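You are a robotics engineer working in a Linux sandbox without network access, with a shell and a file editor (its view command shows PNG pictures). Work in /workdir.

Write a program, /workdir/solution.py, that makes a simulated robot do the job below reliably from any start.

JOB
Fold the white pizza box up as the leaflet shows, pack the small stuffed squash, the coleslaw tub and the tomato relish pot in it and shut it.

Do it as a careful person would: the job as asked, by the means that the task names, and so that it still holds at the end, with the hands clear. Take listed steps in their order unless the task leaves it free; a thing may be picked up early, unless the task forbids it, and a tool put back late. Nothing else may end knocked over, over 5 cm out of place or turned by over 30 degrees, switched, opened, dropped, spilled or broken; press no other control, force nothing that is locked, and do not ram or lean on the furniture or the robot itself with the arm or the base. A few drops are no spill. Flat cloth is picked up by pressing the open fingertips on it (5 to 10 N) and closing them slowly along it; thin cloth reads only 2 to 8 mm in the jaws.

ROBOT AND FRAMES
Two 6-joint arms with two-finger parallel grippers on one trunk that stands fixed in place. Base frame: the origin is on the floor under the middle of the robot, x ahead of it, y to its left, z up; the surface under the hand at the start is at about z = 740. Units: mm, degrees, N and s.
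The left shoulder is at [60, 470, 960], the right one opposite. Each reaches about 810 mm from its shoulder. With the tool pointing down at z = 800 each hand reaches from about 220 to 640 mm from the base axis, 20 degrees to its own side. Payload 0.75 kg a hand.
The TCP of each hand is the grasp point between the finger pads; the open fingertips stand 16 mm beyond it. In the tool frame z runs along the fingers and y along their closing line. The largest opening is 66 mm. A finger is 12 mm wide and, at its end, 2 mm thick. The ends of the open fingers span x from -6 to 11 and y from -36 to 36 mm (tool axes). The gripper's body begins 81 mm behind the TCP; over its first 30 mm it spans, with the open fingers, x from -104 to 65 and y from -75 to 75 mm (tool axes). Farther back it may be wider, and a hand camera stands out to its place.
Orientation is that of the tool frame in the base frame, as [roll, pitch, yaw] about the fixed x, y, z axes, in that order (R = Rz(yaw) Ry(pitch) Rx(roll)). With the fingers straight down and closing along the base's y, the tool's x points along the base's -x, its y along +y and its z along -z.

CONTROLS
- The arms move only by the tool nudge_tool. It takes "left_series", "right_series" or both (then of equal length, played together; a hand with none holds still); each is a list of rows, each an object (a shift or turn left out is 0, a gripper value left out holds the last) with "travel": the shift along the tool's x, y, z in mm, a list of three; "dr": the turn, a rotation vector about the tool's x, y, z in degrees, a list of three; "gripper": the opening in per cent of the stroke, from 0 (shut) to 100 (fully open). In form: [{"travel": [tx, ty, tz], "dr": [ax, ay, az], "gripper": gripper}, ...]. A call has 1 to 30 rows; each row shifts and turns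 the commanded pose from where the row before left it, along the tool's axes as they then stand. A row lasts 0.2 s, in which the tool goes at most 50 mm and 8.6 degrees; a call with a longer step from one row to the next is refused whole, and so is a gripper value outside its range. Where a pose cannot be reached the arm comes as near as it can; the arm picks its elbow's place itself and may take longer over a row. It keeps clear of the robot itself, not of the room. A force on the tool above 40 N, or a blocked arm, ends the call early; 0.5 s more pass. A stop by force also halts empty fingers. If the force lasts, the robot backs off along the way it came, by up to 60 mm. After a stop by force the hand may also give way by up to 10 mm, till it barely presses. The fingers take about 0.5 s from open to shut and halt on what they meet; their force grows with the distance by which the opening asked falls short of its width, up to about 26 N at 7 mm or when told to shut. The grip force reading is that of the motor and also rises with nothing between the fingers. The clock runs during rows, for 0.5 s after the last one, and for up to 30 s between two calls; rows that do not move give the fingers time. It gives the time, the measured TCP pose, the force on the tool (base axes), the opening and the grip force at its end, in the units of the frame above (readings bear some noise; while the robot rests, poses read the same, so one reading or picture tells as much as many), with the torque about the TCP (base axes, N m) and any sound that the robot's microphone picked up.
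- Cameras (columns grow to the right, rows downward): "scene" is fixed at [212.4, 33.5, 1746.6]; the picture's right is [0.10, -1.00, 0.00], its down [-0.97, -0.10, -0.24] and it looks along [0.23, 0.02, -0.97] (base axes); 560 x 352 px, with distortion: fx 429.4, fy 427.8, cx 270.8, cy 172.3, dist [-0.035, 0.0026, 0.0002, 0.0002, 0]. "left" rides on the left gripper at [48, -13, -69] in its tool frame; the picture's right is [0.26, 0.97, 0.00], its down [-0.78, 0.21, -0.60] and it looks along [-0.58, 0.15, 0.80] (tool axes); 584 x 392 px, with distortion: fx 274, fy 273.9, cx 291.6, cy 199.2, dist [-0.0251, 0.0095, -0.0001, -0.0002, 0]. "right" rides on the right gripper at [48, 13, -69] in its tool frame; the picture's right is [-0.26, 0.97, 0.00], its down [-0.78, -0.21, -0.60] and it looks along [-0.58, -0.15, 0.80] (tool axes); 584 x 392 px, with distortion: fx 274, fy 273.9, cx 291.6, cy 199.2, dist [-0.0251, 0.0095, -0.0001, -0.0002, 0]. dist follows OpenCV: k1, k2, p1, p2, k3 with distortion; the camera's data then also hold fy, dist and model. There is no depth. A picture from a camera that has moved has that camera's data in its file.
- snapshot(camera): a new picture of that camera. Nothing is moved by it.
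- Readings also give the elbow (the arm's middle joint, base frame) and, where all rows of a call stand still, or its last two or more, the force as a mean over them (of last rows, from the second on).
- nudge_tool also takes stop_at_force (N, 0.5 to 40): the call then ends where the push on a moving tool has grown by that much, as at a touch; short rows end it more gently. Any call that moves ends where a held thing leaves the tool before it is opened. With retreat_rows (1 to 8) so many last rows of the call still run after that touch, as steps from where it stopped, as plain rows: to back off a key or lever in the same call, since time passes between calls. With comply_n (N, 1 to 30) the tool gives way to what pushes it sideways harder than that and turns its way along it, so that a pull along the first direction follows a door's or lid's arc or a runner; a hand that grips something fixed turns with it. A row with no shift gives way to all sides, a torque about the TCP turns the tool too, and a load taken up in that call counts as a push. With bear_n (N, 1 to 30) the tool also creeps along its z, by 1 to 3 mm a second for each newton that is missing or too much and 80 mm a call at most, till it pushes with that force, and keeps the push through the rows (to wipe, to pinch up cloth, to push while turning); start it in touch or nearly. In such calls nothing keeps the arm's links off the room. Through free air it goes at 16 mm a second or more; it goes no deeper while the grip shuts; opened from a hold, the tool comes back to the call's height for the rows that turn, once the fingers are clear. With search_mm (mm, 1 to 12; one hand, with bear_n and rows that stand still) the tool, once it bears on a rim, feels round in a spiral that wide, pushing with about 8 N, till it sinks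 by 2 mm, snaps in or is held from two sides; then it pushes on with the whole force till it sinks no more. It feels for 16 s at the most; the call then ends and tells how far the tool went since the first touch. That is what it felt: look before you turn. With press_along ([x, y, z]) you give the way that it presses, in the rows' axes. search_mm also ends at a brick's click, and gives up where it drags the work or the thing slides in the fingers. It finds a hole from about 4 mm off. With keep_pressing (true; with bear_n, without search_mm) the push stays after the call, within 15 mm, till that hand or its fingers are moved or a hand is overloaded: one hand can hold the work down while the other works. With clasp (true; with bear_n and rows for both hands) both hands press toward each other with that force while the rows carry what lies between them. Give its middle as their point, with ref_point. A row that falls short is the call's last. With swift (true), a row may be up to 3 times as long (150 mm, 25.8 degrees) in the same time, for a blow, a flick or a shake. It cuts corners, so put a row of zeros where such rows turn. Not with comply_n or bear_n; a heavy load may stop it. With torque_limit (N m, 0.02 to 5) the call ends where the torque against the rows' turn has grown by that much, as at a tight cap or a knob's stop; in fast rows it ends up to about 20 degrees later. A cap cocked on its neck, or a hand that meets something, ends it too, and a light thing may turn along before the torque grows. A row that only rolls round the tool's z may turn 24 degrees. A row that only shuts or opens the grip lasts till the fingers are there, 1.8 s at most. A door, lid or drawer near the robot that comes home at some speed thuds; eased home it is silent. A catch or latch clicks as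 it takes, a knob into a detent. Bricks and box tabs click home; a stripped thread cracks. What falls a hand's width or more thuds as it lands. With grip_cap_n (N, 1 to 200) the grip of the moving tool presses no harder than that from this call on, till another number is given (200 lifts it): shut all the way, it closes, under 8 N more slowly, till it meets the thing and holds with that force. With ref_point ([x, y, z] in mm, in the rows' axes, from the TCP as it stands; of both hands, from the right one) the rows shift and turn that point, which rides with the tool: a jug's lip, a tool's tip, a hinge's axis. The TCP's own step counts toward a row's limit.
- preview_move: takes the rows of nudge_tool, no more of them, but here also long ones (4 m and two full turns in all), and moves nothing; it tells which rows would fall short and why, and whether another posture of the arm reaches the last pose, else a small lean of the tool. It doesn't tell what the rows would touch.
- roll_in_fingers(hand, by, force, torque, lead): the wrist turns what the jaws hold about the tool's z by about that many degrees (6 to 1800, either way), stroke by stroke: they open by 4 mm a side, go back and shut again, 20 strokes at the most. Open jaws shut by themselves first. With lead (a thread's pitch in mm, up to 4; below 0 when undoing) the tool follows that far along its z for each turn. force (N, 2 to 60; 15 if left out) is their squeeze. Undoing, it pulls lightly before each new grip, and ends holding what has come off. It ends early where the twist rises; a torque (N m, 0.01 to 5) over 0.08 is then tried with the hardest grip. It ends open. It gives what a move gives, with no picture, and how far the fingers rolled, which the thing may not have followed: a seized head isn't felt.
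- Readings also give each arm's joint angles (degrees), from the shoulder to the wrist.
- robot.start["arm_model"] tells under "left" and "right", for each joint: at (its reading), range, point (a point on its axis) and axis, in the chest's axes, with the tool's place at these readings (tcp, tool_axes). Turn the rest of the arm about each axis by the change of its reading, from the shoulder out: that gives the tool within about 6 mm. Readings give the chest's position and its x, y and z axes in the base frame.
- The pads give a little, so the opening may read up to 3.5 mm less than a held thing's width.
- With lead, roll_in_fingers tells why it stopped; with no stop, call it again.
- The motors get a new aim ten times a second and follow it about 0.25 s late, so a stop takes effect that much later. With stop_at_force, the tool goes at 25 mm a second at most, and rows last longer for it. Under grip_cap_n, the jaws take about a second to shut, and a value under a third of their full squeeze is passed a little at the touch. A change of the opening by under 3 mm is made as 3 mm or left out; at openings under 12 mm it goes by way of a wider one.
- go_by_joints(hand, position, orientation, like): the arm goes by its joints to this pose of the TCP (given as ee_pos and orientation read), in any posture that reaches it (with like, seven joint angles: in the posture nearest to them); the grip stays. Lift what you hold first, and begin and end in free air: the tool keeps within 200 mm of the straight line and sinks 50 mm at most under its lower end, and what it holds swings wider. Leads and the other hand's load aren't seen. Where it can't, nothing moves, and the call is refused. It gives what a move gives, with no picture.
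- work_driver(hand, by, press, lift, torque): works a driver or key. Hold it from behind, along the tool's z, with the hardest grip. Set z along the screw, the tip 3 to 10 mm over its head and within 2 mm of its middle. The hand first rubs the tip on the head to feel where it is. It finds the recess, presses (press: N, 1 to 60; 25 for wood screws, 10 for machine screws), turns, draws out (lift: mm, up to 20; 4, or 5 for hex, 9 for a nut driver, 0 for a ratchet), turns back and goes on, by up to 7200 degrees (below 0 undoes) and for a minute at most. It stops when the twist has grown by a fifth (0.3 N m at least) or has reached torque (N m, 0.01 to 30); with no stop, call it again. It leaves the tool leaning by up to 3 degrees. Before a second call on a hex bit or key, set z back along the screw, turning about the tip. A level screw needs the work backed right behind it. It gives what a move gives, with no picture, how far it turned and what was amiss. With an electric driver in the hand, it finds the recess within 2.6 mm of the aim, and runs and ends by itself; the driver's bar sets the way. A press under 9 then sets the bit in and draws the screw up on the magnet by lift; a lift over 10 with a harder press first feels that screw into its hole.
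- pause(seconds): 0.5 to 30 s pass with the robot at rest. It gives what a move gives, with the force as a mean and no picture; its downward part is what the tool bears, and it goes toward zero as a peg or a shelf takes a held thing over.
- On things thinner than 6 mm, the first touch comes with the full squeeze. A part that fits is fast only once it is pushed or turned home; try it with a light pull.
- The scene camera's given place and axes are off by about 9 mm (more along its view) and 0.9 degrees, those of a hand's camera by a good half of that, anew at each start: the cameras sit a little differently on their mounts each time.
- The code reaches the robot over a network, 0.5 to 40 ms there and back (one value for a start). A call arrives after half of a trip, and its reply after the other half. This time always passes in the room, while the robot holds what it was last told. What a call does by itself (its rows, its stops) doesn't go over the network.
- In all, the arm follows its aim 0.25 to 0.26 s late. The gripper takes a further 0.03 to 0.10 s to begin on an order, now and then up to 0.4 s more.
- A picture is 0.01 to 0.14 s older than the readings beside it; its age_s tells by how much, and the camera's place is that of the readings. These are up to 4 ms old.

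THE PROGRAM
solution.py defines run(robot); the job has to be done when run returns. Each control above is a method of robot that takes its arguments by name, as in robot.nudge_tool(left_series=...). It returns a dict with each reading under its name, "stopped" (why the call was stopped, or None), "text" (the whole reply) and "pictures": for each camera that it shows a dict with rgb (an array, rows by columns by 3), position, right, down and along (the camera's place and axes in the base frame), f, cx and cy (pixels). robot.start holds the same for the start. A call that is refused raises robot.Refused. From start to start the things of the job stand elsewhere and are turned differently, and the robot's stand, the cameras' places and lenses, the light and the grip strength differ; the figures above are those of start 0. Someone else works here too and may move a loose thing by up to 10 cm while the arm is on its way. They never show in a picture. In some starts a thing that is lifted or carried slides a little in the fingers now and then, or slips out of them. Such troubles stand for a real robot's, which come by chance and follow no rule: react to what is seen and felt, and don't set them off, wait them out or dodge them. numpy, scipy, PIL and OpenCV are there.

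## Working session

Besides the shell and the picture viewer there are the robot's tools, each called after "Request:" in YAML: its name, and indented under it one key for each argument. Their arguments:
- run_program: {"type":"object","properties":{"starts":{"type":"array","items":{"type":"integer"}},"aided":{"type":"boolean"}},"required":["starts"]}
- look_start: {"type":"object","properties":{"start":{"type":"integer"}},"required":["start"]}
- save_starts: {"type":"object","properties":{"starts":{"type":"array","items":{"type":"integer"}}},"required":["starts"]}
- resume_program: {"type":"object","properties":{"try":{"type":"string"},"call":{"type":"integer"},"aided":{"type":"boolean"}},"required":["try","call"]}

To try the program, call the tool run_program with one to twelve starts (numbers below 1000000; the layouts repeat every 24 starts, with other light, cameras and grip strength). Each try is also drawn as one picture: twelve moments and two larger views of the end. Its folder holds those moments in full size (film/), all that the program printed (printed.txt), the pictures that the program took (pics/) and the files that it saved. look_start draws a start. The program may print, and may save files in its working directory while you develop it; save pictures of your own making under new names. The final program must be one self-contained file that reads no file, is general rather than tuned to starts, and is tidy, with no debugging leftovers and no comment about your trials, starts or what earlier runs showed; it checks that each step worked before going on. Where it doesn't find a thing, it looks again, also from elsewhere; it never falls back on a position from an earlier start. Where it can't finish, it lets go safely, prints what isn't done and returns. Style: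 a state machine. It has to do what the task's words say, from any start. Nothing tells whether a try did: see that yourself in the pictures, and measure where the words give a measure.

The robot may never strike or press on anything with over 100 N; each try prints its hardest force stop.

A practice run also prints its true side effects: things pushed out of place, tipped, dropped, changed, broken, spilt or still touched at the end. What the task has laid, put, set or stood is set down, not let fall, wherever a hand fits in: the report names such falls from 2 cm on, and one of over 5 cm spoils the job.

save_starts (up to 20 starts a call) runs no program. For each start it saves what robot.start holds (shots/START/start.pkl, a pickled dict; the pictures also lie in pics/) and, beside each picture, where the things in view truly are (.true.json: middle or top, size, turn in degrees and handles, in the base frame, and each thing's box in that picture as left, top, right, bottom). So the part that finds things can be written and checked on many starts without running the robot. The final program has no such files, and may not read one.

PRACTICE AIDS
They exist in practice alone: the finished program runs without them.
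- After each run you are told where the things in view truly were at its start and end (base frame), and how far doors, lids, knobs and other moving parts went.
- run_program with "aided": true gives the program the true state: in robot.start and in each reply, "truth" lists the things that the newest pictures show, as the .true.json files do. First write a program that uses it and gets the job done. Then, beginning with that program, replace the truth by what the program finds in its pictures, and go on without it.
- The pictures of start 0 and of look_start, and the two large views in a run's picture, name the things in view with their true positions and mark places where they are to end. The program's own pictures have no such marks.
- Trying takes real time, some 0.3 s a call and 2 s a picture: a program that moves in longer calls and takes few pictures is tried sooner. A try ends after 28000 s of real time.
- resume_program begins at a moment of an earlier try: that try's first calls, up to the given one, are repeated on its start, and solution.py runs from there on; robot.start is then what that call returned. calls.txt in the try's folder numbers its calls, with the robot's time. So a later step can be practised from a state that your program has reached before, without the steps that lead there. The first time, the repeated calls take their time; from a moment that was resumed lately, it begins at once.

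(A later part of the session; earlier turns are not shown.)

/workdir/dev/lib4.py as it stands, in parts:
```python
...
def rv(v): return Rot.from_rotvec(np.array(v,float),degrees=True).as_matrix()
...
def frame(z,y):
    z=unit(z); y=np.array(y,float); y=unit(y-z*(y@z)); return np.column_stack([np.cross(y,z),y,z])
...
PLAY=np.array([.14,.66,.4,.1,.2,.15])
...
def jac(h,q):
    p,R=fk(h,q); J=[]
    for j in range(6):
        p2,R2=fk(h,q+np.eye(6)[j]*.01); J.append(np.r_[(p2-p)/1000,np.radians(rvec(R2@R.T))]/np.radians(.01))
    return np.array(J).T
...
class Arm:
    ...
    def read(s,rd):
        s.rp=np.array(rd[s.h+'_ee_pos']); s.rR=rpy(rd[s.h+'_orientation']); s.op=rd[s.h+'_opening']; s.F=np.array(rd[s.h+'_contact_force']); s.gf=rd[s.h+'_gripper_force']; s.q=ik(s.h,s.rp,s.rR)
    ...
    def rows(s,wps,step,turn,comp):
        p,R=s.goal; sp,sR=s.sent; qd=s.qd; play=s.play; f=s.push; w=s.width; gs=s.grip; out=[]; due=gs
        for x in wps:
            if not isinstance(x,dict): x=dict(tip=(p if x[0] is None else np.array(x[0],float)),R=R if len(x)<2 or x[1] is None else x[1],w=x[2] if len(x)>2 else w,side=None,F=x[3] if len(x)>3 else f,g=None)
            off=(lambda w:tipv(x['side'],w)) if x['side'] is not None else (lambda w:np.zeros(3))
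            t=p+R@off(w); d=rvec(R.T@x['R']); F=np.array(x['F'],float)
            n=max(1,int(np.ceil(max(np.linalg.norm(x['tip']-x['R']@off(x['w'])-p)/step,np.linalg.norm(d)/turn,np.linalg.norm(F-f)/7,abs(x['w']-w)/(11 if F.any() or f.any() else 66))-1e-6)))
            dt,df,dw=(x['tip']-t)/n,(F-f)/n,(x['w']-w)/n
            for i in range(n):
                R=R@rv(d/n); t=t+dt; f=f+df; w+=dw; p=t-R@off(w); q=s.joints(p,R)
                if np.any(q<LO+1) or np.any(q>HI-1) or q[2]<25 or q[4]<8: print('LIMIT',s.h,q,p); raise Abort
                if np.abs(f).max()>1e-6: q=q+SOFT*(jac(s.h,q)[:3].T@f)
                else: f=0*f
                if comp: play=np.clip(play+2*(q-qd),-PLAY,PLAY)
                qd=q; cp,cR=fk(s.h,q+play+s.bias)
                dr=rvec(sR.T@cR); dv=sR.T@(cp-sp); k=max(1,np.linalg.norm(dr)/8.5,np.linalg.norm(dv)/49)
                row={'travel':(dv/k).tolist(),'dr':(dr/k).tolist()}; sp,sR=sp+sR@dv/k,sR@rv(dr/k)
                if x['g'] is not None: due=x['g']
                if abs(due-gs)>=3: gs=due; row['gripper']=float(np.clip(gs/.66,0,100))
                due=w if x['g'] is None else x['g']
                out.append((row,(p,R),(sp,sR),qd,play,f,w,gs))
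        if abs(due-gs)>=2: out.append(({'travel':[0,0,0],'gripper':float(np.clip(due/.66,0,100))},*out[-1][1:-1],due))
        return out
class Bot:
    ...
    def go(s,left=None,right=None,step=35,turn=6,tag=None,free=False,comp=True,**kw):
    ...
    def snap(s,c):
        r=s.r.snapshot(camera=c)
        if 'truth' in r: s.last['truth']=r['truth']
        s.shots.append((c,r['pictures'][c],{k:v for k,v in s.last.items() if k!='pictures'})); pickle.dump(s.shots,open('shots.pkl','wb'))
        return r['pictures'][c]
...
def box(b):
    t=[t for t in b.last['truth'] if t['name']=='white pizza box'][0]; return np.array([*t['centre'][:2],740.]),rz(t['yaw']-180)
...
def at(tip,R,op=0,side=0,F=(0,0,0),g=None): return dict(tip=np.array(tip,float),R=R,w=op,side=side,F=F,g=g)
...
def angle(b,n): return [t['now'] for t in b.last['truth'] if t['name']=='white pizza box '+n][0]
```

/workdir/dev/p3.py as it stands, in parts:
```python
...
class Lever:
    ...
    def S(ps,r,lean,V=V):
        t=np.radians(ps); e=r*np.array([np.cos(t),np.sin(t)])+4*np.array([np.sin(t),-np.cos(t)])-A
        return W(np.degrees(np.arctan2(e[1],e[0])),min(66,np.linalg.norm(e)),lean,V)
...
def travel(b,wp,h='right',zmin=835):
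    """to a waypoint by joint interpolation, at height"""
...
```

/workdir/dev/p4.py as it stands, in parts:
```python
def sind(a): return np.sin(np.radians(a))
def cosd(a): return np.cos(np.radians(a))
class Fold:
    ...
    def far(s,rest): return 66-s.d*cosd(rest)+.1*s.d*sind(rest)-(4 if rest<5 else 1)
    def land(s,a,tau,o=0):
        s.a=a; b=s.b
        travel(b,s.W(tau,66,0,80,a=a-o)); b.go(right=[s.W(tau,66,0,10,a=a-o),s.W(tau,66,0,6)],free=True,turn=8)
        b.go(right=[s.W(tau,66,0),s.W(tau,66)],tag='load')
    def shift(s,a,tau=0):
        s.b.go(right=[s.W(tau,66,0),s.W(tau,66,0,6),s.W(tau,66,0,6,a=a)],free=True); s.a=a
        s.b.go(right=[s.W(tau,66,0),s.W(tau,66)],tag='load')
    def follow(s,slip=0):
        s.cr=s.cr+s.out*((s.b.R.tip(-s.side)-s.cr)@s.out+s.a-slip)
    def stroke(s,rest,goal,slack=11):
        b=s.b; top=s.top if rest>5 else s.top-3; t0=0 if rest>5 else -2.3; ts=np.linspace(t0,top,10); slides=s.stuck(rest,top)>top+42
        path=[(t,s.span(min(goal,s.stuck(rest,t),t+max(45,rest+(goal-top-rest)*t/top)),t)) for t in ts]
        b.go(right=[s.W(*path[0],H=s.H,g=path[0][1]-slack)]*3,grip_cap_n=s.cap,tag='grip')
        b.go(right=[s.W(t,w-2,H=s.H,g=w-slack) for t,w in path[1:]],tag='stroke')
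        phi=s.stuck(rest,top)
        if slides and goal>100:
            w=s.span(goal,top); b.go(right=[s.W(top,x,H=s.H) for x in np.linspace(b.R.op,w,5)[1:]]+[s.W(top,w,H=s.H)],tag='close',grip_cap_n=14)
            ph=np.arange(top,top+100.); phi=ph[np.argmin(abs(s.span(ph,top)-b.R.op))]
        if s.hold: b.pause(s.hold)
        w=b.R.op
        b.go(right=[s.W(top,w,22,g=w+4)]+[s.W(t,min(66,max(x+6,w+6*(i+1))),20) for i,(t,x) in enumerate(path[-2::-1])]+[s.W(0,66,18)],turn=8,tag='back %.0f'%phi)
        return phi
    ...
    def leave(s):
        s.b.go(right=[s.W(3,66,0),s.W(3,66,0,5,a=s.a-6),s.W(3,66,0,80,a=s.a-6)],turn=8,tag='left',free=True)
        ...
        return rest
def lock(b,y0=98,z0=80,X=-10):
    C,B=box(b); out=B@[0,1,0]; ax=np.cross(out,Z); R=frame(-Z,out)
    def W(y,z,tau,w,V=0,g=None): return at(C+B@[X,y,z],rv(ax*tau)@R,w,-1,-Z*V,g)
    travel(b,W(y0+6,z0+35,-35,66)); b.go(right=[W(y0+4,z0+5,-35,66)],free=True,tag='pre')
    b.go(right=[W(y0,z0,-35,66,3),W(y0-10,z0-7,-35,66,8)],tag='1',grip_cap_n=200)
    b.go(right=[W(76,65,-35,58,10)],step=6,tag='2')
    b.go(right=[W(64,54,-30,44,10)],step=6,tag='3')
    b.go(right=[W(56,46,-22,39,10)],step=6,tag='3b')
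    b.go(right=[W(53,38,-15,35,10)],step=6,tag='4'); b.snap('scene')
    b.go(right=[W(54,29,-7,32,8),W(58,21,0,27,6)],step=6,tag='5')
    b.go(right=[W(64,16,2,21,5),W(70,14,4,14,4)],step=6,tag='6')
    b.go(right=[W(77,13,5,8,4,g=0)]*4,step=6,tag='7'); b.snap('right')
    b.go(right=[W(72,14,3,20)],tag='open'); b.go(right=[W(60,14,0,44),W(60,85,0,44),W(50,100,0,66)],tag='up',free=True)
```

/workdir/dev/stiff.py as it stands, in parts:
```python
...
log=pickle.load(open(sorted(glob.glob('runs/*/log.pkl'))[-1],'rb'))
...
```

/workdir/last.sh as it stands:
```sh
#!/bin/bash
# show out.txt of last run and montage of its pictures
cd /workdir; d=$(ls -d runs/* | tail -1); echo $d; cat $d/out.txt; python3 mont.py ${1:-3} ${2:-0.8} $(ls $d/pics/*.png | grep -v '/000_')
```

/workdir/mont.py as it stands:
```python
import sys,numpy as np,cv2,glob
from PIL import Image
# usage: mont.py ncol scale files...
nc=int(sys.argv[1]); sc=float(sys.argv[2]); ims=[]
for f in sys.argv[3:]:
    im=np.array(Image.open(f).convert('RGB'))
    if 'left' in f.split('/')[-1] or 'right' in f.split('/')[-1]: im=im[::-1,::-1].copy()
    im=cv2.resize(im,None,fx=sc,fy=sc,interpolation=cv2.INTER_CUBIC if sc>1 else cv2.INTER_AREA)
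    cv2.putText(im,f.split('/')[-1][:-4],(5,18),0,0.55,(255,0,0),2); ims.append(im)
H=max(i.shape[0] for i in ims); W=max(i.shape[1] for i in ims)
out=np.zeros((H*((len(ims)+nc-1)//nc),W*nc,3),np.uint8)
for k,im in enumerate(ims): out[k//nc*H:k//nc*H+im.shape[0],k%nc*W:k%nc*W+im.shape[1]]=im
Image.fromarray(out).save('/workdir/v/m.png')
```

```bash
cd /workdir && cat dev/kin.py; cat dev/flat.py; cat dev/fing2.py; python3 dev/kin.py 2>&1 | tail -30
```

```text
from flat import *
np.set_printoptions(precision=2,suppress=True,linewidth=200)
s=pickle.load(open('../shots/12/start.pkl','rb')); M=s['arm_model']['right']
def fk(M,q):
    R=np.eye(3); t=np.zeros(3); J=[]
    for k in range(7):
        if k==2: continue
        a=np.array(M['axis'][k]); a=a/np.linalg.norm(a); p=np.array(M['point'][k]); Q=Rot.from_rotvec(a*np.radians(q[k]-M['at'][k])).as_matrix()
        J.append((R@a,R@p+t+[0,0,960])); t=t+R@(p-Q@p); R=R@Q
    return R@M['tcp']+t+[0,0,960],R@np.array(M['tool_axes']).T,J
log=pickle.load(open('../runs/005_start12/log.pkl','rb'))[:15]; fits=pickle.load(open('flatfit.pkl','rb'))[:15]
x=np.array([-3.92,.54,-.4,.08,-.26,0])
Cn=np.array([[-.2588,.9659,0],[-.776,-.208,-.596],[-.576,-.154,.803]]); U,_,V=np.linalg.svd(Cn); Cn=U@V
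C=Rot.from_rotvec(np.radians(x[3:])).as_matrix()@Cn; c=np.array([48,13,-69])+x[:3]
D=[]
for l,f in zip(log,fits):
    rd=l[1]; p,R,J=fk(M,rd['right_joint angles']); pr=np.array(rd['right_ee_pos']); Rr=rpy(rd['right_orientation'])
    B=rpy([0,0,.2]); Rc=B@f[1].T; pc=np.array([422,-164,740])-Rc@f[2]; Rt=Rc@C; pt=pc-Rt@c
    e=np.r_[pt-pr,Rot.from_matrix(Rt@Rr.T).as_rotvec(degrees=True)]
    Jm=np.array([np.r_[np.cross(a,pr-o)*np.pi/180,a] for a,o in J]).T
    pic=l[2]
    print('fk-read',p-pr,'err',e,'cam',Rr.T@(pic['position']-pr),f[3].sum()); D.append((e,Jm,Rr))
W=np.r_[1,1,1,3,3,3]
for name,mk in [('const',lambda J,R:np.eye(6)),('joints',lambda J,R:J),('joints+shift',lambda J,R:np.c_[J,np.eye(6)[:,:3]]),('joints+shift+toolshift',lambda J,R:np.c_[J,np.eye(6)[:,:3],np.r_[R,0*R]])]:
    A=np.vstack([mk(J,R)*W[:,None] for e,J,R in D]); b=np.concatenate([e*W for e,J,R in D])
    sol=np.linalg.solve(A.T@A+.05*np.eye(A.shape[1]),A.T@b); r=(b-A@sol).reshape(-1,6)/W
    print(name,sol,'rms',r.std(0))
import numpy as np,cv2,pickle,json
from scipy.spatial.transform import Rotation as Rot
from scipy.optimize import least_squares
def rpy(o): return Rot.from_euler('xyz',o,degrees=True).as_matrix()
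def pix(pic,X):
    x=X[...,0]/X[...,2]; y=X[...,1]/X[...,2]; k1,k2,p1,p2,k3=pic['dist']; r2=x*x+y*y; s=1+k1*r2+k2*r2*r2
    return np.stack([pic['f']*(x*s+2*p1*x*y+p2*(r2+2*x*x))+pic['cx'],pic['fy']*(y*s+p1*(r2+2*y*y)+2*p2*x*y)+pic['cy']],-1)
# half outline, counter-clockwise seen from above (card on the left)
H=[(0,-339),(81,-339),(91,-298.7),(97.3,-298.7),(97.3,-292),(137.5,-276),(137.5,-185),(128,-168),(117,-154),(107,-145),(97.3,-140.5),(97.3,-135.6),(101.5,-135.6),(101.5,-84),(104.5,-84),(104.5,-138.4),(139.5,-138.4),(149,-118),(149,-83.3),(150.6,-83.3),(150.6,83.3),(149,83.3),(149,121.5),(138,141.7),(103.5,141.7),(103.5,84),(101.5,84),(101.5,135.6),(98,135.6),(96,188.5),(73,188.5),(73,190.8),(39,190.8),(39,188.5),(0,188.5)]
H=np.array(H,float)
SL=np.array([(38,77.5),(38,81.5),(74,81.5),(74,77.5),(38,77.5)],float)
def segs():
    out=[]
    for P in (H,SL):
        for a,b in zip(P[:-1],P[1:]): out.append((a,b))
    return out
def samples(step=5):
    P=[];N=[];I=[];T=[]
    for k,(a,b) in enumerate(segs()):
        L=np.linalg.norm(b-a)
        if L<9: continue
        n=max(1,int((L-4)/step)); d=(b-a)/L; nn=np.array([d[1],-d[0]])
        for t in np.linspace(3,L-3,n):
            for s in(1,-1):
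                p=a+d*t; P.append([s*p[0],p[1],2.8]); N.append([s*nn[0],nn[1],0]); I.append(k); T.append(t/L)
    return np.array(P),np.array(N),np.array(I),np.array(T)
P0,N0,I0,T0=samples()
NARROW=np.isin(I0,[12,14,24,26])|(I0>=len(H)-1)
def measure(pic,R,t,w,sel):
    rgb=pic['rgb'].astype(np.float32)
    X=P0@R.T+t; ok=(X[:,2]>30)&(np.abs(X[:,0]/X[:,2])<1.2)&(np.abs(X[:,1]/X[:,2])<.85)&sel
    u=pix(pic,X); tan=np.cross([0,0,1],N0); d=pix(pic,(P0+tan)@R.T+t)-u; d/=np.linalg.norm(d,axis=1)[:,None]; n=np.c_[d[:,1],-d[:,0]]
    n*=np.sign(np.sum((pix(pic,(P0+N0)@R.T+t)-u)*n,1))[:,None]
    s=np.arange(-w-2,w+2.01,.5); acc=0
    for k in(-1,0,1):
        m=(u[:,None]+s[None,:,None]*n[:,None]+k*d[:,None]).astype(np.float32)
        acc=acc+cv2.remap(rgb,m[...,0],m[...,1],cv2.INTER_LINEAR)/3
    r=acc[...,0]; g=(r[:,:-4]-r[:,4:])[:,2:-2] if False else r[:,2:-6]-r[:,6:-2]
    ss=s[4:-4]; dark=cv2.erode(acc.max(2),np.ones((1,11),np.uint8))[:,4:-4]<65
    g=np.where(dark&~NARROW[:,None],0,g); g=np.where(r[:,:-8]<80,0,g)
    j=np.clip(g.argmax(1),1,len(ss)-2); ar=np.arange(len(j)); a,b,c=g[ar,j-1],g[ar,j],g[ar,j+1]
    off=ss[j]+.5*np.clip(.5*(a-c)/np.minimum(a-2*b+c,-1e-6),-1,1)
    ok&=(b>12)&(b>=a)&(b>=c)&(a>0)&(c>0)
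    return ok,u+off[:,None]*n,n
def fit(pic,R,t):
    for w,sc in[(25,6),(25,3),(12,2),(6,1),(3,.5),(2,.4)]:
        ok,m,n=measure(pic,R,t,w,~NARROW if w>3 else np.ones(len(P0),bool))
        def res(x):
            Q=Rot.from_rotvec(x[:3]).as_matrix()
            return np.r_[np.sum((pix(pic,(P0[ok]@R.T+t)@Q.T+x[3:])-m[ok])*n[ok],1),x[:3]*3,x[3:]*.01]
        s=least_squares(res,np.zeros(6),loss='cauchy',f_scale=sc,x_scale=[.01]*3+[1]*3,max_nfev=15)
        Q=Rot.from_rotvec(s.x[:3]).as_matrix(); R=Q@R; t=Q@t+s.x[3:]
    return R,t,ok,m,n,s.fun[:-6]
def prior(pic,c,yaw):
    C=np.array([pic['right'],pic['down'],pic['along']]); U,_,V=np.linalg.svd(C); C=U@V
    return C@rpy([0,0,yaw]),C@(np.array([c[0],c[1],740])-pic['position']),C
if __name__=='__main__':
    np.set_printoptions(precision=1,suppress=True,linewidth=200)
    items=[(l[2],(422,-164),0.2,l[1],l[0]) for l in pickle.load(open('runs/005_start12/log.pkl','rb'))[:15]]
    for i in range(24):
        s=pickle.load(open(f'shots/{i}/start.pkl','rb')); b=json.load(open(f'shots/{i}/pics/000_scene.true.json'))['things'][0]
        items.append((s['pictures']['right'],b['centre'],b['yaw']-180,s,'right'))
    out=[]
    for pic,c,yaw,rd,h in items:
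        R0,t0,C=prior(pic,c,yaw); R,t,ok,m,n,r=fit(pic,R0,t0)
        B=rpy([0,0,yaw]); Ct=R@B.T; pos=np.array([c[0],c[1],740])-Ct.T@t
        dR=Ct.T@C; tcp=np.array(rd[h+'_ee_pos']); tt=pos+dR@(tcp-pic['position'])
        print(ok.sum(),'med %.2f'%np.median(np.abs(r)),'inl %.2f'%np.mean(np.abs(r)<1),'rot',Rot.from_matrix(dR).as_rotvec(degrees=True),'tcp',tt-tcp,np.array(rd[h+'_joint angles']))
        out.append((pic,R,t,ok,m,n,r))
    pickle.dump(out,open('dev/flatfit.pkl','wb'))
from fing import *
def nominal(h):
    s=1 if h=='right' else -1
    C=np.array([[-.2588*s,.9659,0],[-.776,-.208*s,-.596],[-.576,-.154*s,.803]]); U,_,V=np.linalg.svd(C); return U@V,np.array([48,13.*s,-69])
def model(g,h=33):
    xa,xb,z0,a,ay,b,by,yb=g; P=[];D=[];N=[]
    for s in(1,-1):
        for t in np.linspace(3,35,9):
            P.append([xa-a*t,s*(h+ay*t),z0-t]);D.append([-a,s*ay,-1]);N.append([-1,0,0])
            P.append([xb+b*t,s*(h+yb+by*t),z0-t]);D.append([b,s*by,-1]);N.append([1,0,0])
        for t in np.linspace(.2,.7,5):
            P.append([xa+(xb-xa)*t,s*h,z0]);D.append([1,0,0]);N.append([0,0,1])
    return np.array(P),np.array(D),np.array(N,float)
def pr(pic,h,x,P):
    C,c=nominal(h); return pix(pic,(P-c-x[:3])@(Rot.from_rotvec(np.radians(x[3:])).as_matrix()@C).T)
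def meas(pic,h,x,g,w,half=33):
    P,D,N=model(g,half); u=pr(pic,h,x,P); d=pr(pic,h,x,P+D*.1)-u; d/=np.linalg.norm(d,axis=1)[:,None]; n=np.c_[d[:,1],-d[:,0]]
    n*=np.sign(np.sum((pr(pic,h,x,P+N*.1)-u)*n,1))[:,None]
    s=np.arange(-w-2,w+2.01,.5); m=(u[:,None]+s[None,:,None]*n[:,None]).astype(np.float32)
    r=cv2.remap(cv2.GaussianBlur(pic['rgb'][...,1].astype(np.float32),(0,0),.7),m[...,0],m[...,1],cv2.INTER_LINEAR)
    gr=(r[:,6:-2]-r[:,2:-6])*(r[:,:-8]<75); ss=s[4:-4]
    j=np.clip(gr.argmax(1),1,len(ss)-2); ar=np.arange(len(j)); a,b,c=gr[ar,j-1],gr[ar,j],gr[ar,j+1]
    off=ss[j]+.5*np.clip(.5*(a-c)/np.minimum(a-2*b+c,-1e-6),-1,1)
    return b>20,u+off[:,None]*n,n
g=np.array([1.7,11.5,16,.35,.06,.15,.3,1.])
items=[]
for i in range(24):
    s=pickle.load(open(f'../shots/{i}/start.pkl','rb')); items.append([s['pictures']['right'],'right',np.zeros(6)])
def resid(pic,h,x,g,M): return (np.sum((pr(pic,h,x,model(g)[0])-M[1])*M[2],1)*M[0])
for w,sc in[(45,10),(30,5),(10,2),(4,.5),(3,.3)]:
    Ms=[]
    for it in items:
        for k in range(2):
            M=meas(*it,g,w); it[2]=least_squares(lambda x:np.r_[resid(it[0],it[1],x,g,M),x[:3]*.1,x[3:]*2],it[2],loss='cauchy',f_scale=sc).x
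        Ms.append(M)
    if w>10: continue
    def res(v):
        X=v[8:].reshape(-1,6)
        return np.concatenate([np.r_[resid(it[0],it[1],x,v[:8],M),x[:3]*.1,x[3:]*2] for it,x,M in zip(items,X,Ms)]+[X.mean(0)*[.5,.5,.5,8,8,8]])
    s=least_squares(res,np.r_[g,np.concatenate([it[2] for it in items])],loss="soft_l1",f_scale=1,max_nfev=60,x_scale="jac")
    g=s.x[:8]
    for it,x in zip(items,s.x[8:].reshape(-1,6)): it[2]=x
    print(np.round(g,3).tolist(),np.median(np.abs(s.fun)))
for it,M in zip(items[:13],Ms): print(it[2],M[0].sum(),np.abs(resid(it[0],it[1],it[2],g,M)).mean().round(2))
X=np.array([it[2] for it in items]); print(X.mean(0),X.std(0))
pic=pickle.load(open('../runs/005_start12/log.pkl','rb'))[-1][2]; x=items[12][2]
M=meas(pic,'right',x,g,8,16.55); print(np.sum((pr(pic,'right',x,model(g,16.55)[0])-M[1])*M[2],1)*M[0])
Traceback (most recent call last):
  File "/workdir/dev/kin.py", line 3, in <module>
    s=pickle.load(open('../shots/12/start.pkl','rb')); M=s['arm_model']['right']
                  ~~~~^^^^^^^^^^^^^^^^^^^^^^^^^^^^^^
FileNotFoundError: [Errno 2] No such file or directory: '../shots/12/start.pkl'
```

```bash
cd /workdir && tail -1 runs/041_start12/calls.txt; python3 - <<'E'
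s=open('/workdir/dev/p4.py').read()
a=s.index("def lock(")
s=s[:a]+'''def lock(b,al,de,X=-10,r=42):
    C,B=box(b); out=B@[0,1,0]; ax=np.cross(out,Z); R=frame(-Z,out)
    y0=86.6+49*cosd(al)+r*cosd(de)+2.4*sind(de); z0=1.4+49*sind(al)+r*sind(de)-2.4*cosd(de)
    def W(y,z,tau,w,V=0,g=None): return at(C+B@[X,y,z],rv(ax*tau)@R,w,-1,-Z*V,g)
    travel(b,W(y0+6,z0+35,-35,66)); b.go(right=[W(y0+4,z0+5,-35,66)],free=True,tag='pre')
    b.go(right=[W(y0,z0,-35,66,1),W(y0-10,z0-4,-35,60,2)],step=6,tag='1',grip_cap_n=200)
    b.go(right=[W(72,68,-35,44,4)],step=6,tag='2')
    b.go(right=[W(60,60,-28,40,6)],step=6,tag='3')
    b.go(right=[W(52,51,-20,38,8)],step=6,tag='3b')
    b.go(right=[W(50,40,-13,36,8)],step=6,tag='4')
    if b.R.F[2]>22: return
    b.go(right=[W(52,29,-7,33,8),W(57,21,0,28,6)],step=6,tag='5')
    if b.last['stopped']: return
    b.go(right=[W(64,15,2,21,5),W(70,13,4,14,4)],step=6,tag='6')
    b.go(right=[W(77,12,5,8,4,g=0)]*4,step=6,tag='7'); b.snap('right')
    b.go(right=[W(72,14,3,20)],tag='open'); b.go(right=[W(60,14,0,44),W(60,85,0,44),W(50,100,0,66)],tag='up',free=True)
'''
open('/workdir/dev/p4.py','w').write(s)
E
cat > dev/e26.py <<'E'
def main(b):
    b.snap('right'); b.go(right=[(b.R.goal[0]+[10,0,20],None)],free=True)
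    C,B=box(b); L=Fold(b,C+B@[-10,135.6,1.4],B@[0,1,0],53,1,soft=22,V=30,cap=8)
    L.land(L.far(22),0,6); L.stroke(22,135); L.follow(9); L.shift(L.far(32)); L.hold=5; L.stroke(32,138); L.leave()
    b.snap('right')
    C,B=box(b); L=Fold(b,C+B@[-10,86.6,1.4],B@[0,1,0],51,1,V=30)
    L.land(2 if angle(b,'wall top')<72 else 6,-2.3,3); L.stroke(0,88); L.follow(6); L.shift(L.far(20)); L.top=45; L.hold=8; L.stroke(20,86,5); L.leave()
    b.snap('right')
E
cat dev/lib4.py dev/p3.py dev/p4.py dev/e26.py > solution.py
```

```text
93 198.1 s snapshot
```

Request:
resume_program:
  try: "runs/041_start12"
  call: 93
  aided: true

```text
start 12: the program ran to its end; ended at 266 s after 31 calls; force stops 0; side effects: none; picture: runs/042_start12/film.png
truly, at the start (base frame, mm): white pizza box middle [422.0, -164.0, 741.0], turned -180.0 degrees; small stuffed squash middle [593.0, 152.0, 768.0], turned -86.0 degrees; white pizza box inside top [422.0, -165.0, 743.0], turned -180.0 degrees; coleslaw tub middle [473.0, 145.0, 769.0], turned -86.0 degrees; tomato relish pot middle [396.0, 140.0, 765.0], turned -86.0 degrees; cherry cheese board middle [518.0, 147.0, 745.0], turned -86.0 degrees; white pizza box right side middle [296.0, -164.0, 741.0], turned to -0.0 degrees (shut 90.0, open 0.0); white pizza box back wall middle [422.0, -275.0, 741.0], turned to -0.0 degrees (shut 90.0, open 0.0); white pizza box front wall middle [422.0, -53.0, 741.0], turned to -0.0 degrees (shut 90.0, open 0.0); white pizza box right back ear middle [296.0, -275.0, 741.0], turned to 0.0 degrees (shut 90.0, open 0.0); white pizza box right front ear middle [296.0, -52.0, 741.0], turned to -0.0 degrees (shut 90.0, open 0.0); white pizza box wall top middle [421.0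, -25.0, 741.0], turned to -0.0 degrees (shut 90.0, open 0.0); white pizza box left side middle [548.0, -163.0, 741.0], turned to 0.0 degrees (shut 90.0, open 0.0); white pizza box inner wall middle [421.0, 3.0, 741.0], turned to -0.0 degrees (shut 90.0, open 0.0); white pizza box left back ear middle [548.0, -274.0, 741.0], turned to 0.0 degrees (shut 90.0, open 0.0); white pizza box left front ear middle [548.0, -51.0, 741.0], turned to -0.0 degrees (shut 90.0, open 0.0)
truly, at the end (base frame, mm): white pizza box middle [401.0, -279.0, 742.0], turned -175.0 degrees; small stuffed squash middle [593.0, 152.0, 768.0], turned -86.0 degrees; white pizza box inside top [402.0, -280.0, 743.0], turned -175.0 degrees; coleslaw tub middle [473.0, 145.0, 769.0], turned -86.0 degrees; tomato relish pot middle [396.0, 140.0, 765.0], turned -86.0 degrees; white pizza box inner wall middle [389.0, -137.0, 772.0], turned to 1.5 degrees (shut 90.0, open 0.0); white pizza box wall top middle [389.0, -143.0, 745.0], turned to 77.2 degrees (shut 90.0, open 0.0); white pizza box front wall middle [391.0, -168.0, 742.0], turned to 0.1 degrees (shut 90.0, open 0.0); white pizza box right front ear middle [315.0, -192.0, 770.0], turned to 69.1 degrees (shut 90.0, open 0.0); white pizza box left front ear middle [469.0, -178.0, 768.0], turned to 67.0 degrees (shut 90.0, open 0.0); white pizza box right side middle [297.0, -288.0, 766.0], turned to 81.4 degrees (shut 90.0, open 0.0); white pizza box left side middle [505.0, -269.0, 766.0], turned to 84.9 degrees (shut 90.0, open 0.0); white pizza box left back ear middle [489.0, -366.0, 768.0], turned to 63.9 degrees (shut 90.0, open 0.0); white pizza box back wall middle [411.0, -389.0, 742.0], turned to -0.1 degrees (shut 90.0, open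 0.0); cherry cheese board middle [518.0, 147.0, 745.0], turned -86.0 degrees; white pizza box lid middle [421.0, -495.0, 741.0], turned to 0.1 degrees (shut 90.0, open 0.0)
truly, parts that move: white pizza box right side turns from 90 (shut) to 0 (open) degrees: -0 at the start, -0 to 85.4 on the way, 81.4 at the end; white pizza box back wall turns from 90 (shut) to 0 (open) degrees: -0 at the start, -0.3 to 0.2 on the way, -0.1 at the end; white pizza box front wall turns from 90 (shut) to 0 (open) degrees: -0 at the start, -0.7 to 4.9 on the way, 0.1 at the end; white pizza box right back ear turns from 90 (shut) to 0 (open) degrees: 0 at the start, 0 to 109.8 on the way, 61.3 at the end; white pizza box right front ear turns from 90 (shut) to 0 (open) degrees: -0 at the start, -0 to 122.2 on the way, 69.1 at the end; white pizza box wall top turns from 90 (shut) to 0 (open) degrees: -0 at the start, -0.1 to 133.3 on the way, 77.2 at the end; white pizza box left side turns from 90 (shut) to 0 (open) degrees: 0 at the start, 0 to 87.2 on the way, 84.9 at the end; white pizza box inner wall turns from 90 (shut) to 0 (open) degrees: -0 at the start, -5.3 to 12.1 on the way, 1.5 at the end
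```

```bash
cd /workdir && ./last.sh 2 1.2
```

```text
runs/042_start12
load r e [-1.8 -0.6 -1.0] tips [379.4 -56.8 741.6] [383.2 -122.6 742.0] F [4.1 3.7 38.1] op 65.9 0.0 wt=20 rfe=69 lfe=67 rs=81 ls=84 rbe=61 lbe=64 box 402,-242,742 3 0
grip r e [-1.8 -0.5 -1.0] tips [379.4 -57.1 741.7] [383.1 -122.5 742.0] F [1.4 3.3 35.9] op 65.5 6.7 box 402,-242,742 3 0
stroke r e [-6.5 -0.5 -1.7] tips [375.9 -87.5 779.1] [378.5 -123.0 740.4] F [0.4 0.5 28.0] op 52.6 6.4 iw=12 wt=72 box 402,-242,742 3 0
back 85 r e [0.4 2.8 -0.2] tips [382.8 -53.0 742.8] [384.3 -118.8 742.3] F [0.3 2.7 16.4] op 65.9 2.8 iw=-5 wt=10 box 402,-242,742 3 0
load r e [-0.8 -1.4 -0.9] tips [381.0 -69.0 741.8] [384.7 -133.6 742.0] F [6.8 9.3 28.9] op 64.7 0.1 iw=-1 wt=24 box 404,-253,741 5 0
grip r e [-1.0 -1.5 -0.9] tips [380.8 -69.4 741.9] [384.5 -133.7 742.0] F [7.4 8.3 26.6] op 64.4 6.4 box 404,-253,741 5 0
stroke r e [-7.6 -1.8 0.0] tips [375.7 -105.3 774.7] [378.0 -136.6 740.6] F [0.9 -0.4 22.6] op 46.4 1.7 iw=12 wt=83 box 403,-255,741 5 0
close r e [-8.2 -2.8 -2.3] tips [376.5 -127.3 749.6] [377.0 -135.5 740.7] F [3.6 1.4 20.2] op 12.1 1.3 iw=7 wt=131 rfe=82 lfe=82 box 402,-254,742 5 0
pause wt=133 box 402,-254,742 5 0
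back 138 r e [-2.3 -3.0 -0.8] tips [379.6 -71.2 741.7] [382.9 -134.8 742.4] F [-0.4 -1.4 13.1] op 63.6 0.1 iw=2 wt=77 rfe=69 lfe=67 box 402,-254,742 5 0
left r e [0.1 -2.0 -1.0] tips [381.6 -64.0 825.1] [385.0 -127.8 822.0] F [0.1 0.1 -2.5] op 64.0 0.0 box 402,-254,742 5 0
load r e [-2.1 -2.5 -0.3] tips [377.1 -112.4 739.9] [382.9 -176.1 742.6] F [-0.4 -1.2 30.9] op 64.0 0.0 wt=62 iw=-1 box 401,-280,741 5 0
grip r e [-2.7 0.4 -0.5] tips [377.1 -117.6 739.8] [382.6 -174.2 742.4] F [5.9 5.0 24.3] op 56.9 6.3 box 401,-278,742 5 0
stroke r e [-6.6 -3.7 -4.9] tips [375.2 -143.4 771.7] [377.7 -175.2 741.2] F [4.8 0.1 21.9] op 44.1 0.1 iw=3 wt=106 box 401,-278,742 5 0
back 49 r e [-2.9 -0.2 -0.4] tips [376.0 -109.6 742.2] [382.6 -174.4 742.5] F [5.0 5.9 9.2] op 65.1 0.0 wt=77 iw=1 box 401,-278,742 5 0
load r e [-1.9 -1.4 -0.6] tips [378.8 -129.0 742.1] [384.7 -194.2 742.4] F [4.7 4.3 29.1] op 65.5 0.0 box 401,-279,742 5 0
grip r e [-1.8 -3.4 -0.8] tips [379.1 -133.6 741.8] [384.6 -194.1 742.3] F [4.6 3.5 31.7] op 60.8 0.1 box 401,-279,742 5 0
stroke r e [-10.1 -3.0 -3.1] tips [373.4 -161.1 775.2] [375.4 -194.7 740.9] F [-1.5 -4.4 24.4] op 48.0 0.1 iw=4 fw=5 wt=115 box 401,-279,742 5 0
pause box 401,-279,742 5 0
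back 82 r e [-5.3 -0.6 -0.8] tips [375.4 -128.5 741.7] [381.1 -193.3 742.4] F [-1.5 -0.4 13.2] op 65.1 0.0 fw=0 wt=77 iw=2 box 401,-279,742 5 0
left r e [-2.0 -0.3 -0.6] tips [378.5 -121.9 825.5] [383.9 -187.1 822.4] F [-0.9 -0.5 -2.5] op 65.5 0.0 box 401,-279,742 5 0
```

```bash
cd /workdir && grep -n snapshot runs/042_start12/calls.txt | tail -4; python3 - <<'E'
s=open('/workdir/dev/p4.py').read()
s=s.replace("[s.W(t,min(66,max(x+6,w+6*(i+1))),20) for i,(t,x) in enumerate(path[-2::-1])]","[s.W(t,66-max(0,62-w)*max(0,t/top)**(1.4 if rest>5 else 4),20) for t in np.linspace(top,0,7)[1:-1]]")
open('/workdir/dev/p4.py','w').write(s)
s=open('/workdir/dev/lib4.py').read()
s=s.replace("                if abs(due-gs)>=3:","                if due>62.5: due=66\n                if abs(due-gs)>=3:")
s=s.replace("        if abs(due-gs)>=2:","        if due>62.5: due=66\n        if abs(due-gs)>=2 or due==66!=gs:")
open('/workdir/dev/lib4.py','w').write(s)
E
cat > dev/e27.py <<'E'
def main(b):
    b.snap('right'); b.go(right=[(b.R.goal[0]+[10,0,20],None,55)],free=True)
    C,B=box(b); L=Fold(b,C+B@[-10,86.6,1.4],B@[0,1,0],51,1,V=30)
    L.land(11,-2.3,14); L.stroke(0,88); L.follow(6); L.shift(L.far(20)); L.top=45; L.hold=8; L.stroke(20,86,5); L.leave()
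    b.snap('right')
    lock(b,angle(b,'front wall'),angle(b,'front wall')+angle(b,'wall top')+angle(b,'inner wall'))
    b.snap('right')
E
cat dev/lib4.py dev/p3.py dev/p4.py dev/e27.py > solution.py
```

```text
93:93 198.1 s snapshot
94:94 198.1 s snapshot
110:110 234.2 s snapshot
124:124 265.9 s snapshot
```

Request:
resume_program:
  try: "runs/042_start12"
  call: 110
  aided: true

```text
start 12: the program ran to its end; ended at 288 s after 30 calls; force stops 6, the hardest at 49 N; side effects: none; picture: runs/043_start12/film.png
truly, at the start (base frame, mm): white pizza box middle [422.0, -164.0, 741.0], turned -180.0 degrees; small stuffed squash middle [593.0, 152.0, 768.0], turned -86.0 degrees; white pizza box inside top [422.0, -165.0, 743.0], turned -180.0 degrees; coleslaw tub middle [473.0, 145.0, 769.0], turned -86.0 degrees; tomato relish pot middle [396.0, 140.0, 765.0], turned -86.0 degrees; cherry cheese board middle [518.0, 147.0, 745.0], turned -86.0 degrees; white pizza box right side middle [296.0, -164.0, 741.0], turned to -0.0 degrees (shut 90.0, open 0.0); white pizza box back wall middle [422.0, -275.0, 741.0], turned to -0.0 degrees (shut 90.0, open 0.0); white pizza box front wall middle [422.0, -53.0, 741.0], turned to -0.0 degrees (shut 90.0, open 0.0); white pizza box right back ear middle [296.0, -275.0, 741.0], turned to 0.0 degrees (shut 90.0, open 0.0); white pizza box right front ear middle [296.0, -52.0, 741.0], turned to -0.0 degrees (shut 90.0, open 0.0); white pizza box wall top middle [421.0, -25.0, 741.0], turned to -0.0 degrees (shut 90.0, open 0.0); white pizza box left side middle [548.0, -163.0, 741.0], turned to 0.0 degrees (shut 90.0, open 0.0); white pizza box inner wall middle [421.0, 3.0, 741.0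], turned to -0.0 degrees (shut 90.0, open 0.0); white pizza box left back ear middle [548.0, -274.0, 741.0], turned to 0.0 degrees (shut 90.0, open 0.0); white pizza box left front ear middle [548.0, -51.0, 741.0], turned to -0.0 degrees (shut 90.0, open 0.0)
truly, at the end (base frame, mm): white pizza box middle [394.0, -335.0, 742.0], turned -177.0 degrees; small stuffed squash middle [593.0, 152.0, 768.0], turned -86.0 degrees; white pizza box inside top [394.0, -336.0, 743.0], turned -177.0 degrees; coleslaw tub middle [473.0, 145.0, 769.0], turned -86.0 degrees; tomato relish pot middle [396.0, 140.0, 765.0], turned -86.0 degrees; white pizza box inner wall middle [386.0, -193.0, 773.0], turned to 1.1 degrees (shut 90.0, open 0.0); white pizza box wall top middle [386.0, -199.0, 746.0], turned to 77.3 degrees (shut 90.0, open 0.0); white pizza box front wall middle [387.0, -224.0, 742.0], turned to 0.8 degrees (shut 90.0, open 0.0); white pizza box right front ear middle [310.0, -245.0, 770.0], turned to 68.8 degrees (shut 90.0, open 0.0); white pizza box left front ear middle [465.0, -236.0, 768.0], turned to 66.8 degrees (shut 90.0, open 0.0); white pizza box right side middle [289.0, -341.0, 766.0], turned to 81.5 degrees (shut 90.0, open 0.0); white pizza box left side middle [497.0, -329.0, 766.0], turned to 85.1 degrees (shut 90.0, open 0.0); cherry cheese board middle [518.0, 147.0, 745.0], turned -86.0 degrees; white pizza box left back ear middle [478.0, -426.0, 768.0], turned to 63.8 degrees (shut 90.0, open 0.0); white pizza box back wall middle [400.0, -446.0, 741.0], turned to -0.0 degrees (shut 90.0, open 0.0); white pizza box lid middle [406.0, -552.0, 741.0], turned to 0.0 degrees (shut 90.0, open 0.0)
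truly, parts that move: white pizza box right side turns from 90 (shut) to 0 (open) degrees: -0 at the start, -0 to 81.5 on the way, 81.5 at the end; white pizza box back wall turns from 90 (shut) to 0 (open) degrees: -0 at the start, -0.1 to -0 on the way, -0 at the end; white pizza box front wall turns from 90 (shut) to 0 (open) degrees: -0 at the start, -0.3 to 1.1 on the way, 0.8 at the end; white pizza box right back ear turns from 90 (shut) to 0 (open) degrees: 0 at the start, 0 to 0 on the way, 0 at the end; white pizza box right front ear turns from 90 (shut) to 0 (open) degrees: -0 at the start, -0 to 82.8 on the way, 68.8 at the end; white pizza box wall top turns from 90 (shut) to 0 (open) degrees: -0 at the start, -0 to 133.3 on the way, 77.3 at the end; white pizza box left side turns from 90 (shut) to 0 (open) degrees: 0 at the start, 0 to 85.1 on the way, 85.1 at the end; white pizza box inner wall turns from 90 (shut) to 0 (open) degrees: -0 at the start, -5.3 to 12.1 on the way, 1.1 at the end
```

```bash
cd /workdir && ./last.sh 3 0.9
```

```text
runs/043_start12
STOP stopped in row 6 (right hand): the force on the tool passed its limit at 44 N (the readings are from after the stop); the commanded pose is now the measured one []
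load r e [0.0 0.0 0.0] tips [378.7 -114.9 739.9] [384.3 -180.5 742.5] F [0.3 -0.4 4.3] op 65.9 0.2 wt=78 iw=2 rfe=69 lfe=67 rs=81 ls=85 lbe=64 box 402,-255,741 5 0 stopped in row 6 (right hand): the force on the tool passed its limit at 44 N (the readings are from after the stop); the commanded pose is now the measured one
STOP stopped in row 6 (right hand): the force on the tool passed its limit at 42 N (the readings are from after the stop); the commanded pose is now the measured one []
grip r e [0.0 0.0 0.0] tips [378.5 -114.0 740.2] [384.5 -179.6 742.6] F [-0.1 1.9 2.6] op 65.9 0.0 box 402,-254,741 5 0 stopped in row 6 (right hand): the force on the tool passed its limit at 42 N (the readings are from after the stop); the commanded pose is now the measured one
STOP stopped in row 5 (right hand): the force on the tool passed its limit at 49 N (the readings are from after the stop); the commanded pose is now the measured one []
stroke r e [0.0 0.0 0.0] tips [377.4 -115.7 743.8] [383.6 -181.3 742.8] F [-1.8 -1.5 0.8] op 65.9 0.1 box 402,-258,741 5 0 stopped in row 5 (right hand): the force on the tool passed its limit at 49 N (the readings are from after the stop); the commanded pose is now the measured one
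back 53 r e [-1.3 2.4 -0.6] tips [378.3 -111.9 742.2] [384.1 -176.8 742.3] F [-1.7 0.6 32.2] op 65.1 0.1 box 402,-261,741 5 0
STOP stopped in row 6 (right hand): the force on the tool passed its limit at 49 N (the readings are from after the stop); the commanded pose is now the measured one []
load r e [0.0 0.0 0.0] tips [375.5 -122.2 742.5] [382.0 -187.8 742.6] F [-0.9 -0.3 2.7] op 65.9 0.1 box 401,-271,742 5 0 stopped in row 6 (right hand): the force on the tool passed its limit at 49 N (the readings are from after the stop); the commanded pose is now the measured one
STOP stopped in row 6 (right hand): the force on the tool passed its limit at 46 N (the readings are from after the stop); the commanded pose is now the measured one []
grip r e [0.0 0.0 0.0] tips [376.4 -124.8 742.5] [382.2 -186.1 742.5] F [-1.3 0.5 3.7] op 61.6 0.0 box 401,-270,742 5 0 stopped in row 6 (right hand): the force on the tool passed its limit at 46 N (the readings are from after the stop); the commanded pose is now the measured one
STOP stopped in row 6 (right hand): the force on the tool passed its limit at 42 N (the readings are from after the stop); the commanded pose is now the measured one []
stroke r e [0.0 0.0 0.0] tips [375.1 -127.1 748.8] [380.8 -188.6 743.7] F [-2.7 -2.7 0.9] op 62.0 0.1 box 401,-272,742 5 0 stopped in row 6 (right hand): the force on the tool passed its limit at 42 N (the readings are from after the stop); the commanded pose is now the measured one
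pause box 401,-272,741 5 0
back 82 r e [-2.3 1.3 -0.9] tips [378.6 -123.9 741.8] [383.4 -188.8 742.2] F [-3.8 1.1 26.7] op 65.1 0.1 box 401,-272,741 5 0
left r e [0.9 -6.4 -13.9] tips [381.1 -125.5 811.7] [386.0 -191.2 809.8] F [-0.1 -0.3 -2.7] op 65.9 0.1 box 401,-272,741 5 0
pre r e [2.4 0.4 6.2] tips [376.1 -69.8 756.6] [380.1 -123.6 794.4] F [2.3 5.8 8.8] op 65.9 0.1 box 401,-274,742 5 0
1 r e [1.9 3.8 16.1] tips [377.3 -84.1 760.4] [381.6 -135.1 795.4] F [1.6 4.9 17.7] op 62.0 4.9 wt=89 box 401,-274,742 5 0
2 r e [-6.6 -6.0 -9.7] tips [374.7 -170.8 772.7] [378.0 -207.6 798.8] F [4.5 4.8 -2.0] op 45.2 0.0 wt=77 box 400,-320,741 7 0
3 r e [-7.4 -6.6 -9.8] tips [375.2 -184.0 771.1] [378.3 -220.3 790.6] F [4.2 4.4 -2.5] op 41.3 0.7 box 400,-327,741 7 0
3b r e [-9.0 -7.5 -9.9] tips [374.3 -192.7 768.0] [377.0 -228.8 781.4] F [3.0 3.2 -2.8] op 38.6 0.1 box 401,-335,741 7 0
4 r e [-9.1 -8.4 -9.0] tips [374.5 -196.8 763.0] [376.9 -231.2 771.2] F [2.3 3.1 -1.5] op 35.5 0.2 box 402,-338,741 7 0
5 r e [-10.3 -7.1 -7.6] tips [373.3 -195.0 753.4] [375.2 -223.4 753.6] F [2.7 2.8 -2.7] op 28.5 0.4 box 402,-339,741 7 0
6 r e [-10.1 -6.4 -4.9] tips [373.7 -195.7 749.1] [374.5 -209.4 748.2] F [0.2 1.3 -0.1] op 13.7 0.1 wt=79 box 402,-341,741 7 0
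7 r e [-9.2 -8.1 -3.6] tips [374.7 -200.4 748.8] F [-0.2 -1.4 2.7] op 2.0 22.9 iw=4 wt=89 box 394,-336,742 4 0
open r e [-6.3 -4.1 -0.0] tips [376.9 -185.2 755.1] [378.2 -205.1 753.9] F [-3.2 -2.2 0.9] op 19.9 0.1 iw=1 wt=77 box 394,-335,742 3 0
up r e [-8.3 -4.3 -6.8] tips [373.2 -161.5 833.4] [377.6 -227.2 833.0] F [-0.2 0.2 -2.8] op 65.9 0.0 box 394,-335,742 3 0
```

View /workdir/v/m.png

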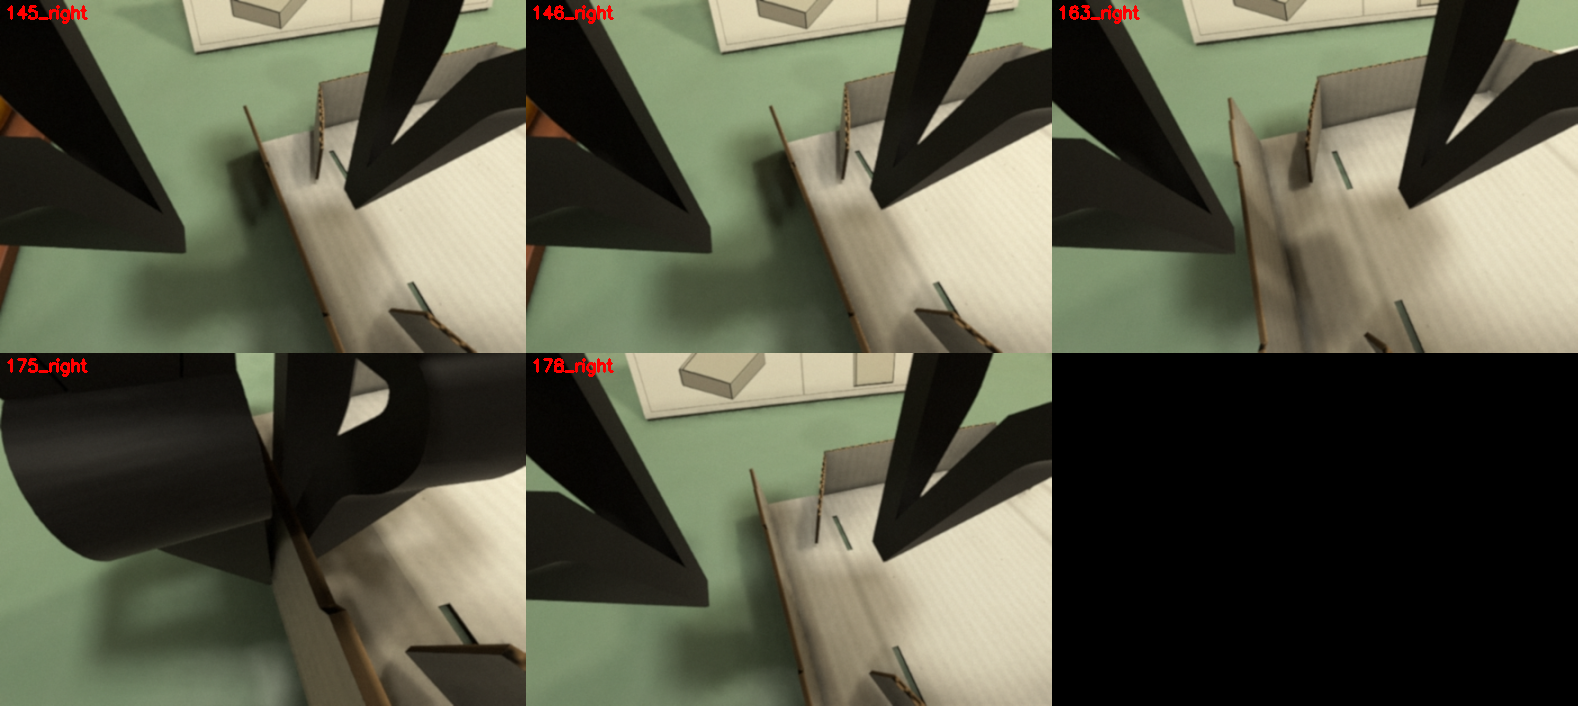

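```bash
cd /workdir && cat > dev/kfit.py <<'E'
import sys,pickle,glob,numpy as np
sys.path.insert(0,'/workdir'); import solution as S
import builtins; P=builtins.print
D=[]
for r in range(30,44):
    for f in glob.glob(f'/workdir/runs/0{r}_start12/log.pkl'):
        for h,tag,qs,q,F,M,play,bias in pickle.load(open(f,'rb')):
            if h!='right' or np.abs(qs-q).max()<1e-3: continue
            J=S.jac(h,q); D.append((qs-q,-J.T@np.r_[F,M],play,q,bias))
d,t,pl,q,bi=[np.array(x) for x in zip(*D)]
pickle.dump((d,t,pl,q,bi),open('/tmp/k.pkl','wb'))
import cv2
im=np.full((700,1200,3),255,np.uint8)
for j in range(6):
    ox,oy=(j%3)*400,(j//3)*350; x,y=t[:,j],d[:,j]
    A=np.c_[x,np.ones(len(x))]; c=np.linalg.lstsq(A,y,rcond=None)[0]; P(j,np.round(c,3).tolist(),round((y-A@c).std(),3),round(x.min(),2),round(x.max(),2),round(y.min(),2),round(y.max(),2))
    X=lambda v:int(ox+20+360*(v-x.min())/np.ptp(x)); Y=lambda v:int(oy+330-310*(v-y.min())/np.ptp(y))
    cv2.line(im,(X(0),oy),(X(0),oy+350),(200,200,200)); cv2.line(im,(ox,Y(0)),(ox+400,Y(0)),(200,200,200))
    for a,b,p in zip(x,y,pl[:,j]): cv2.circle(im,(X(a),Y(b)),2,(0,0,255) if p>.9*S.PLAY[j] else (255,0,0) if p<-.9*S.PLAY[j] else (0,160,0),-1)
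cv2.imwrite('/workdir/v/k.png',im)
E
python3 dev/kfit.py
```

```text
0 [0.623, -0.071] 0.312 -2.84 2.12 -2.13 1.52
1 [0.237, 0.257] 0.863 -1.59 19.25 -1.91 4.82
2 [0.219, 0.413] 0.512 -2.04 11.08 -1.2 3.31
3 [0.791, -0.013] 0.637 -2.11 1.5 -1.85 3.26
4 [0.236, -0.254] 0.467 -5.16 2.95 -1.97 1.23
5 [4.979, 0.011] 0.572 -0.74 1.25 -4.45 8.23
```

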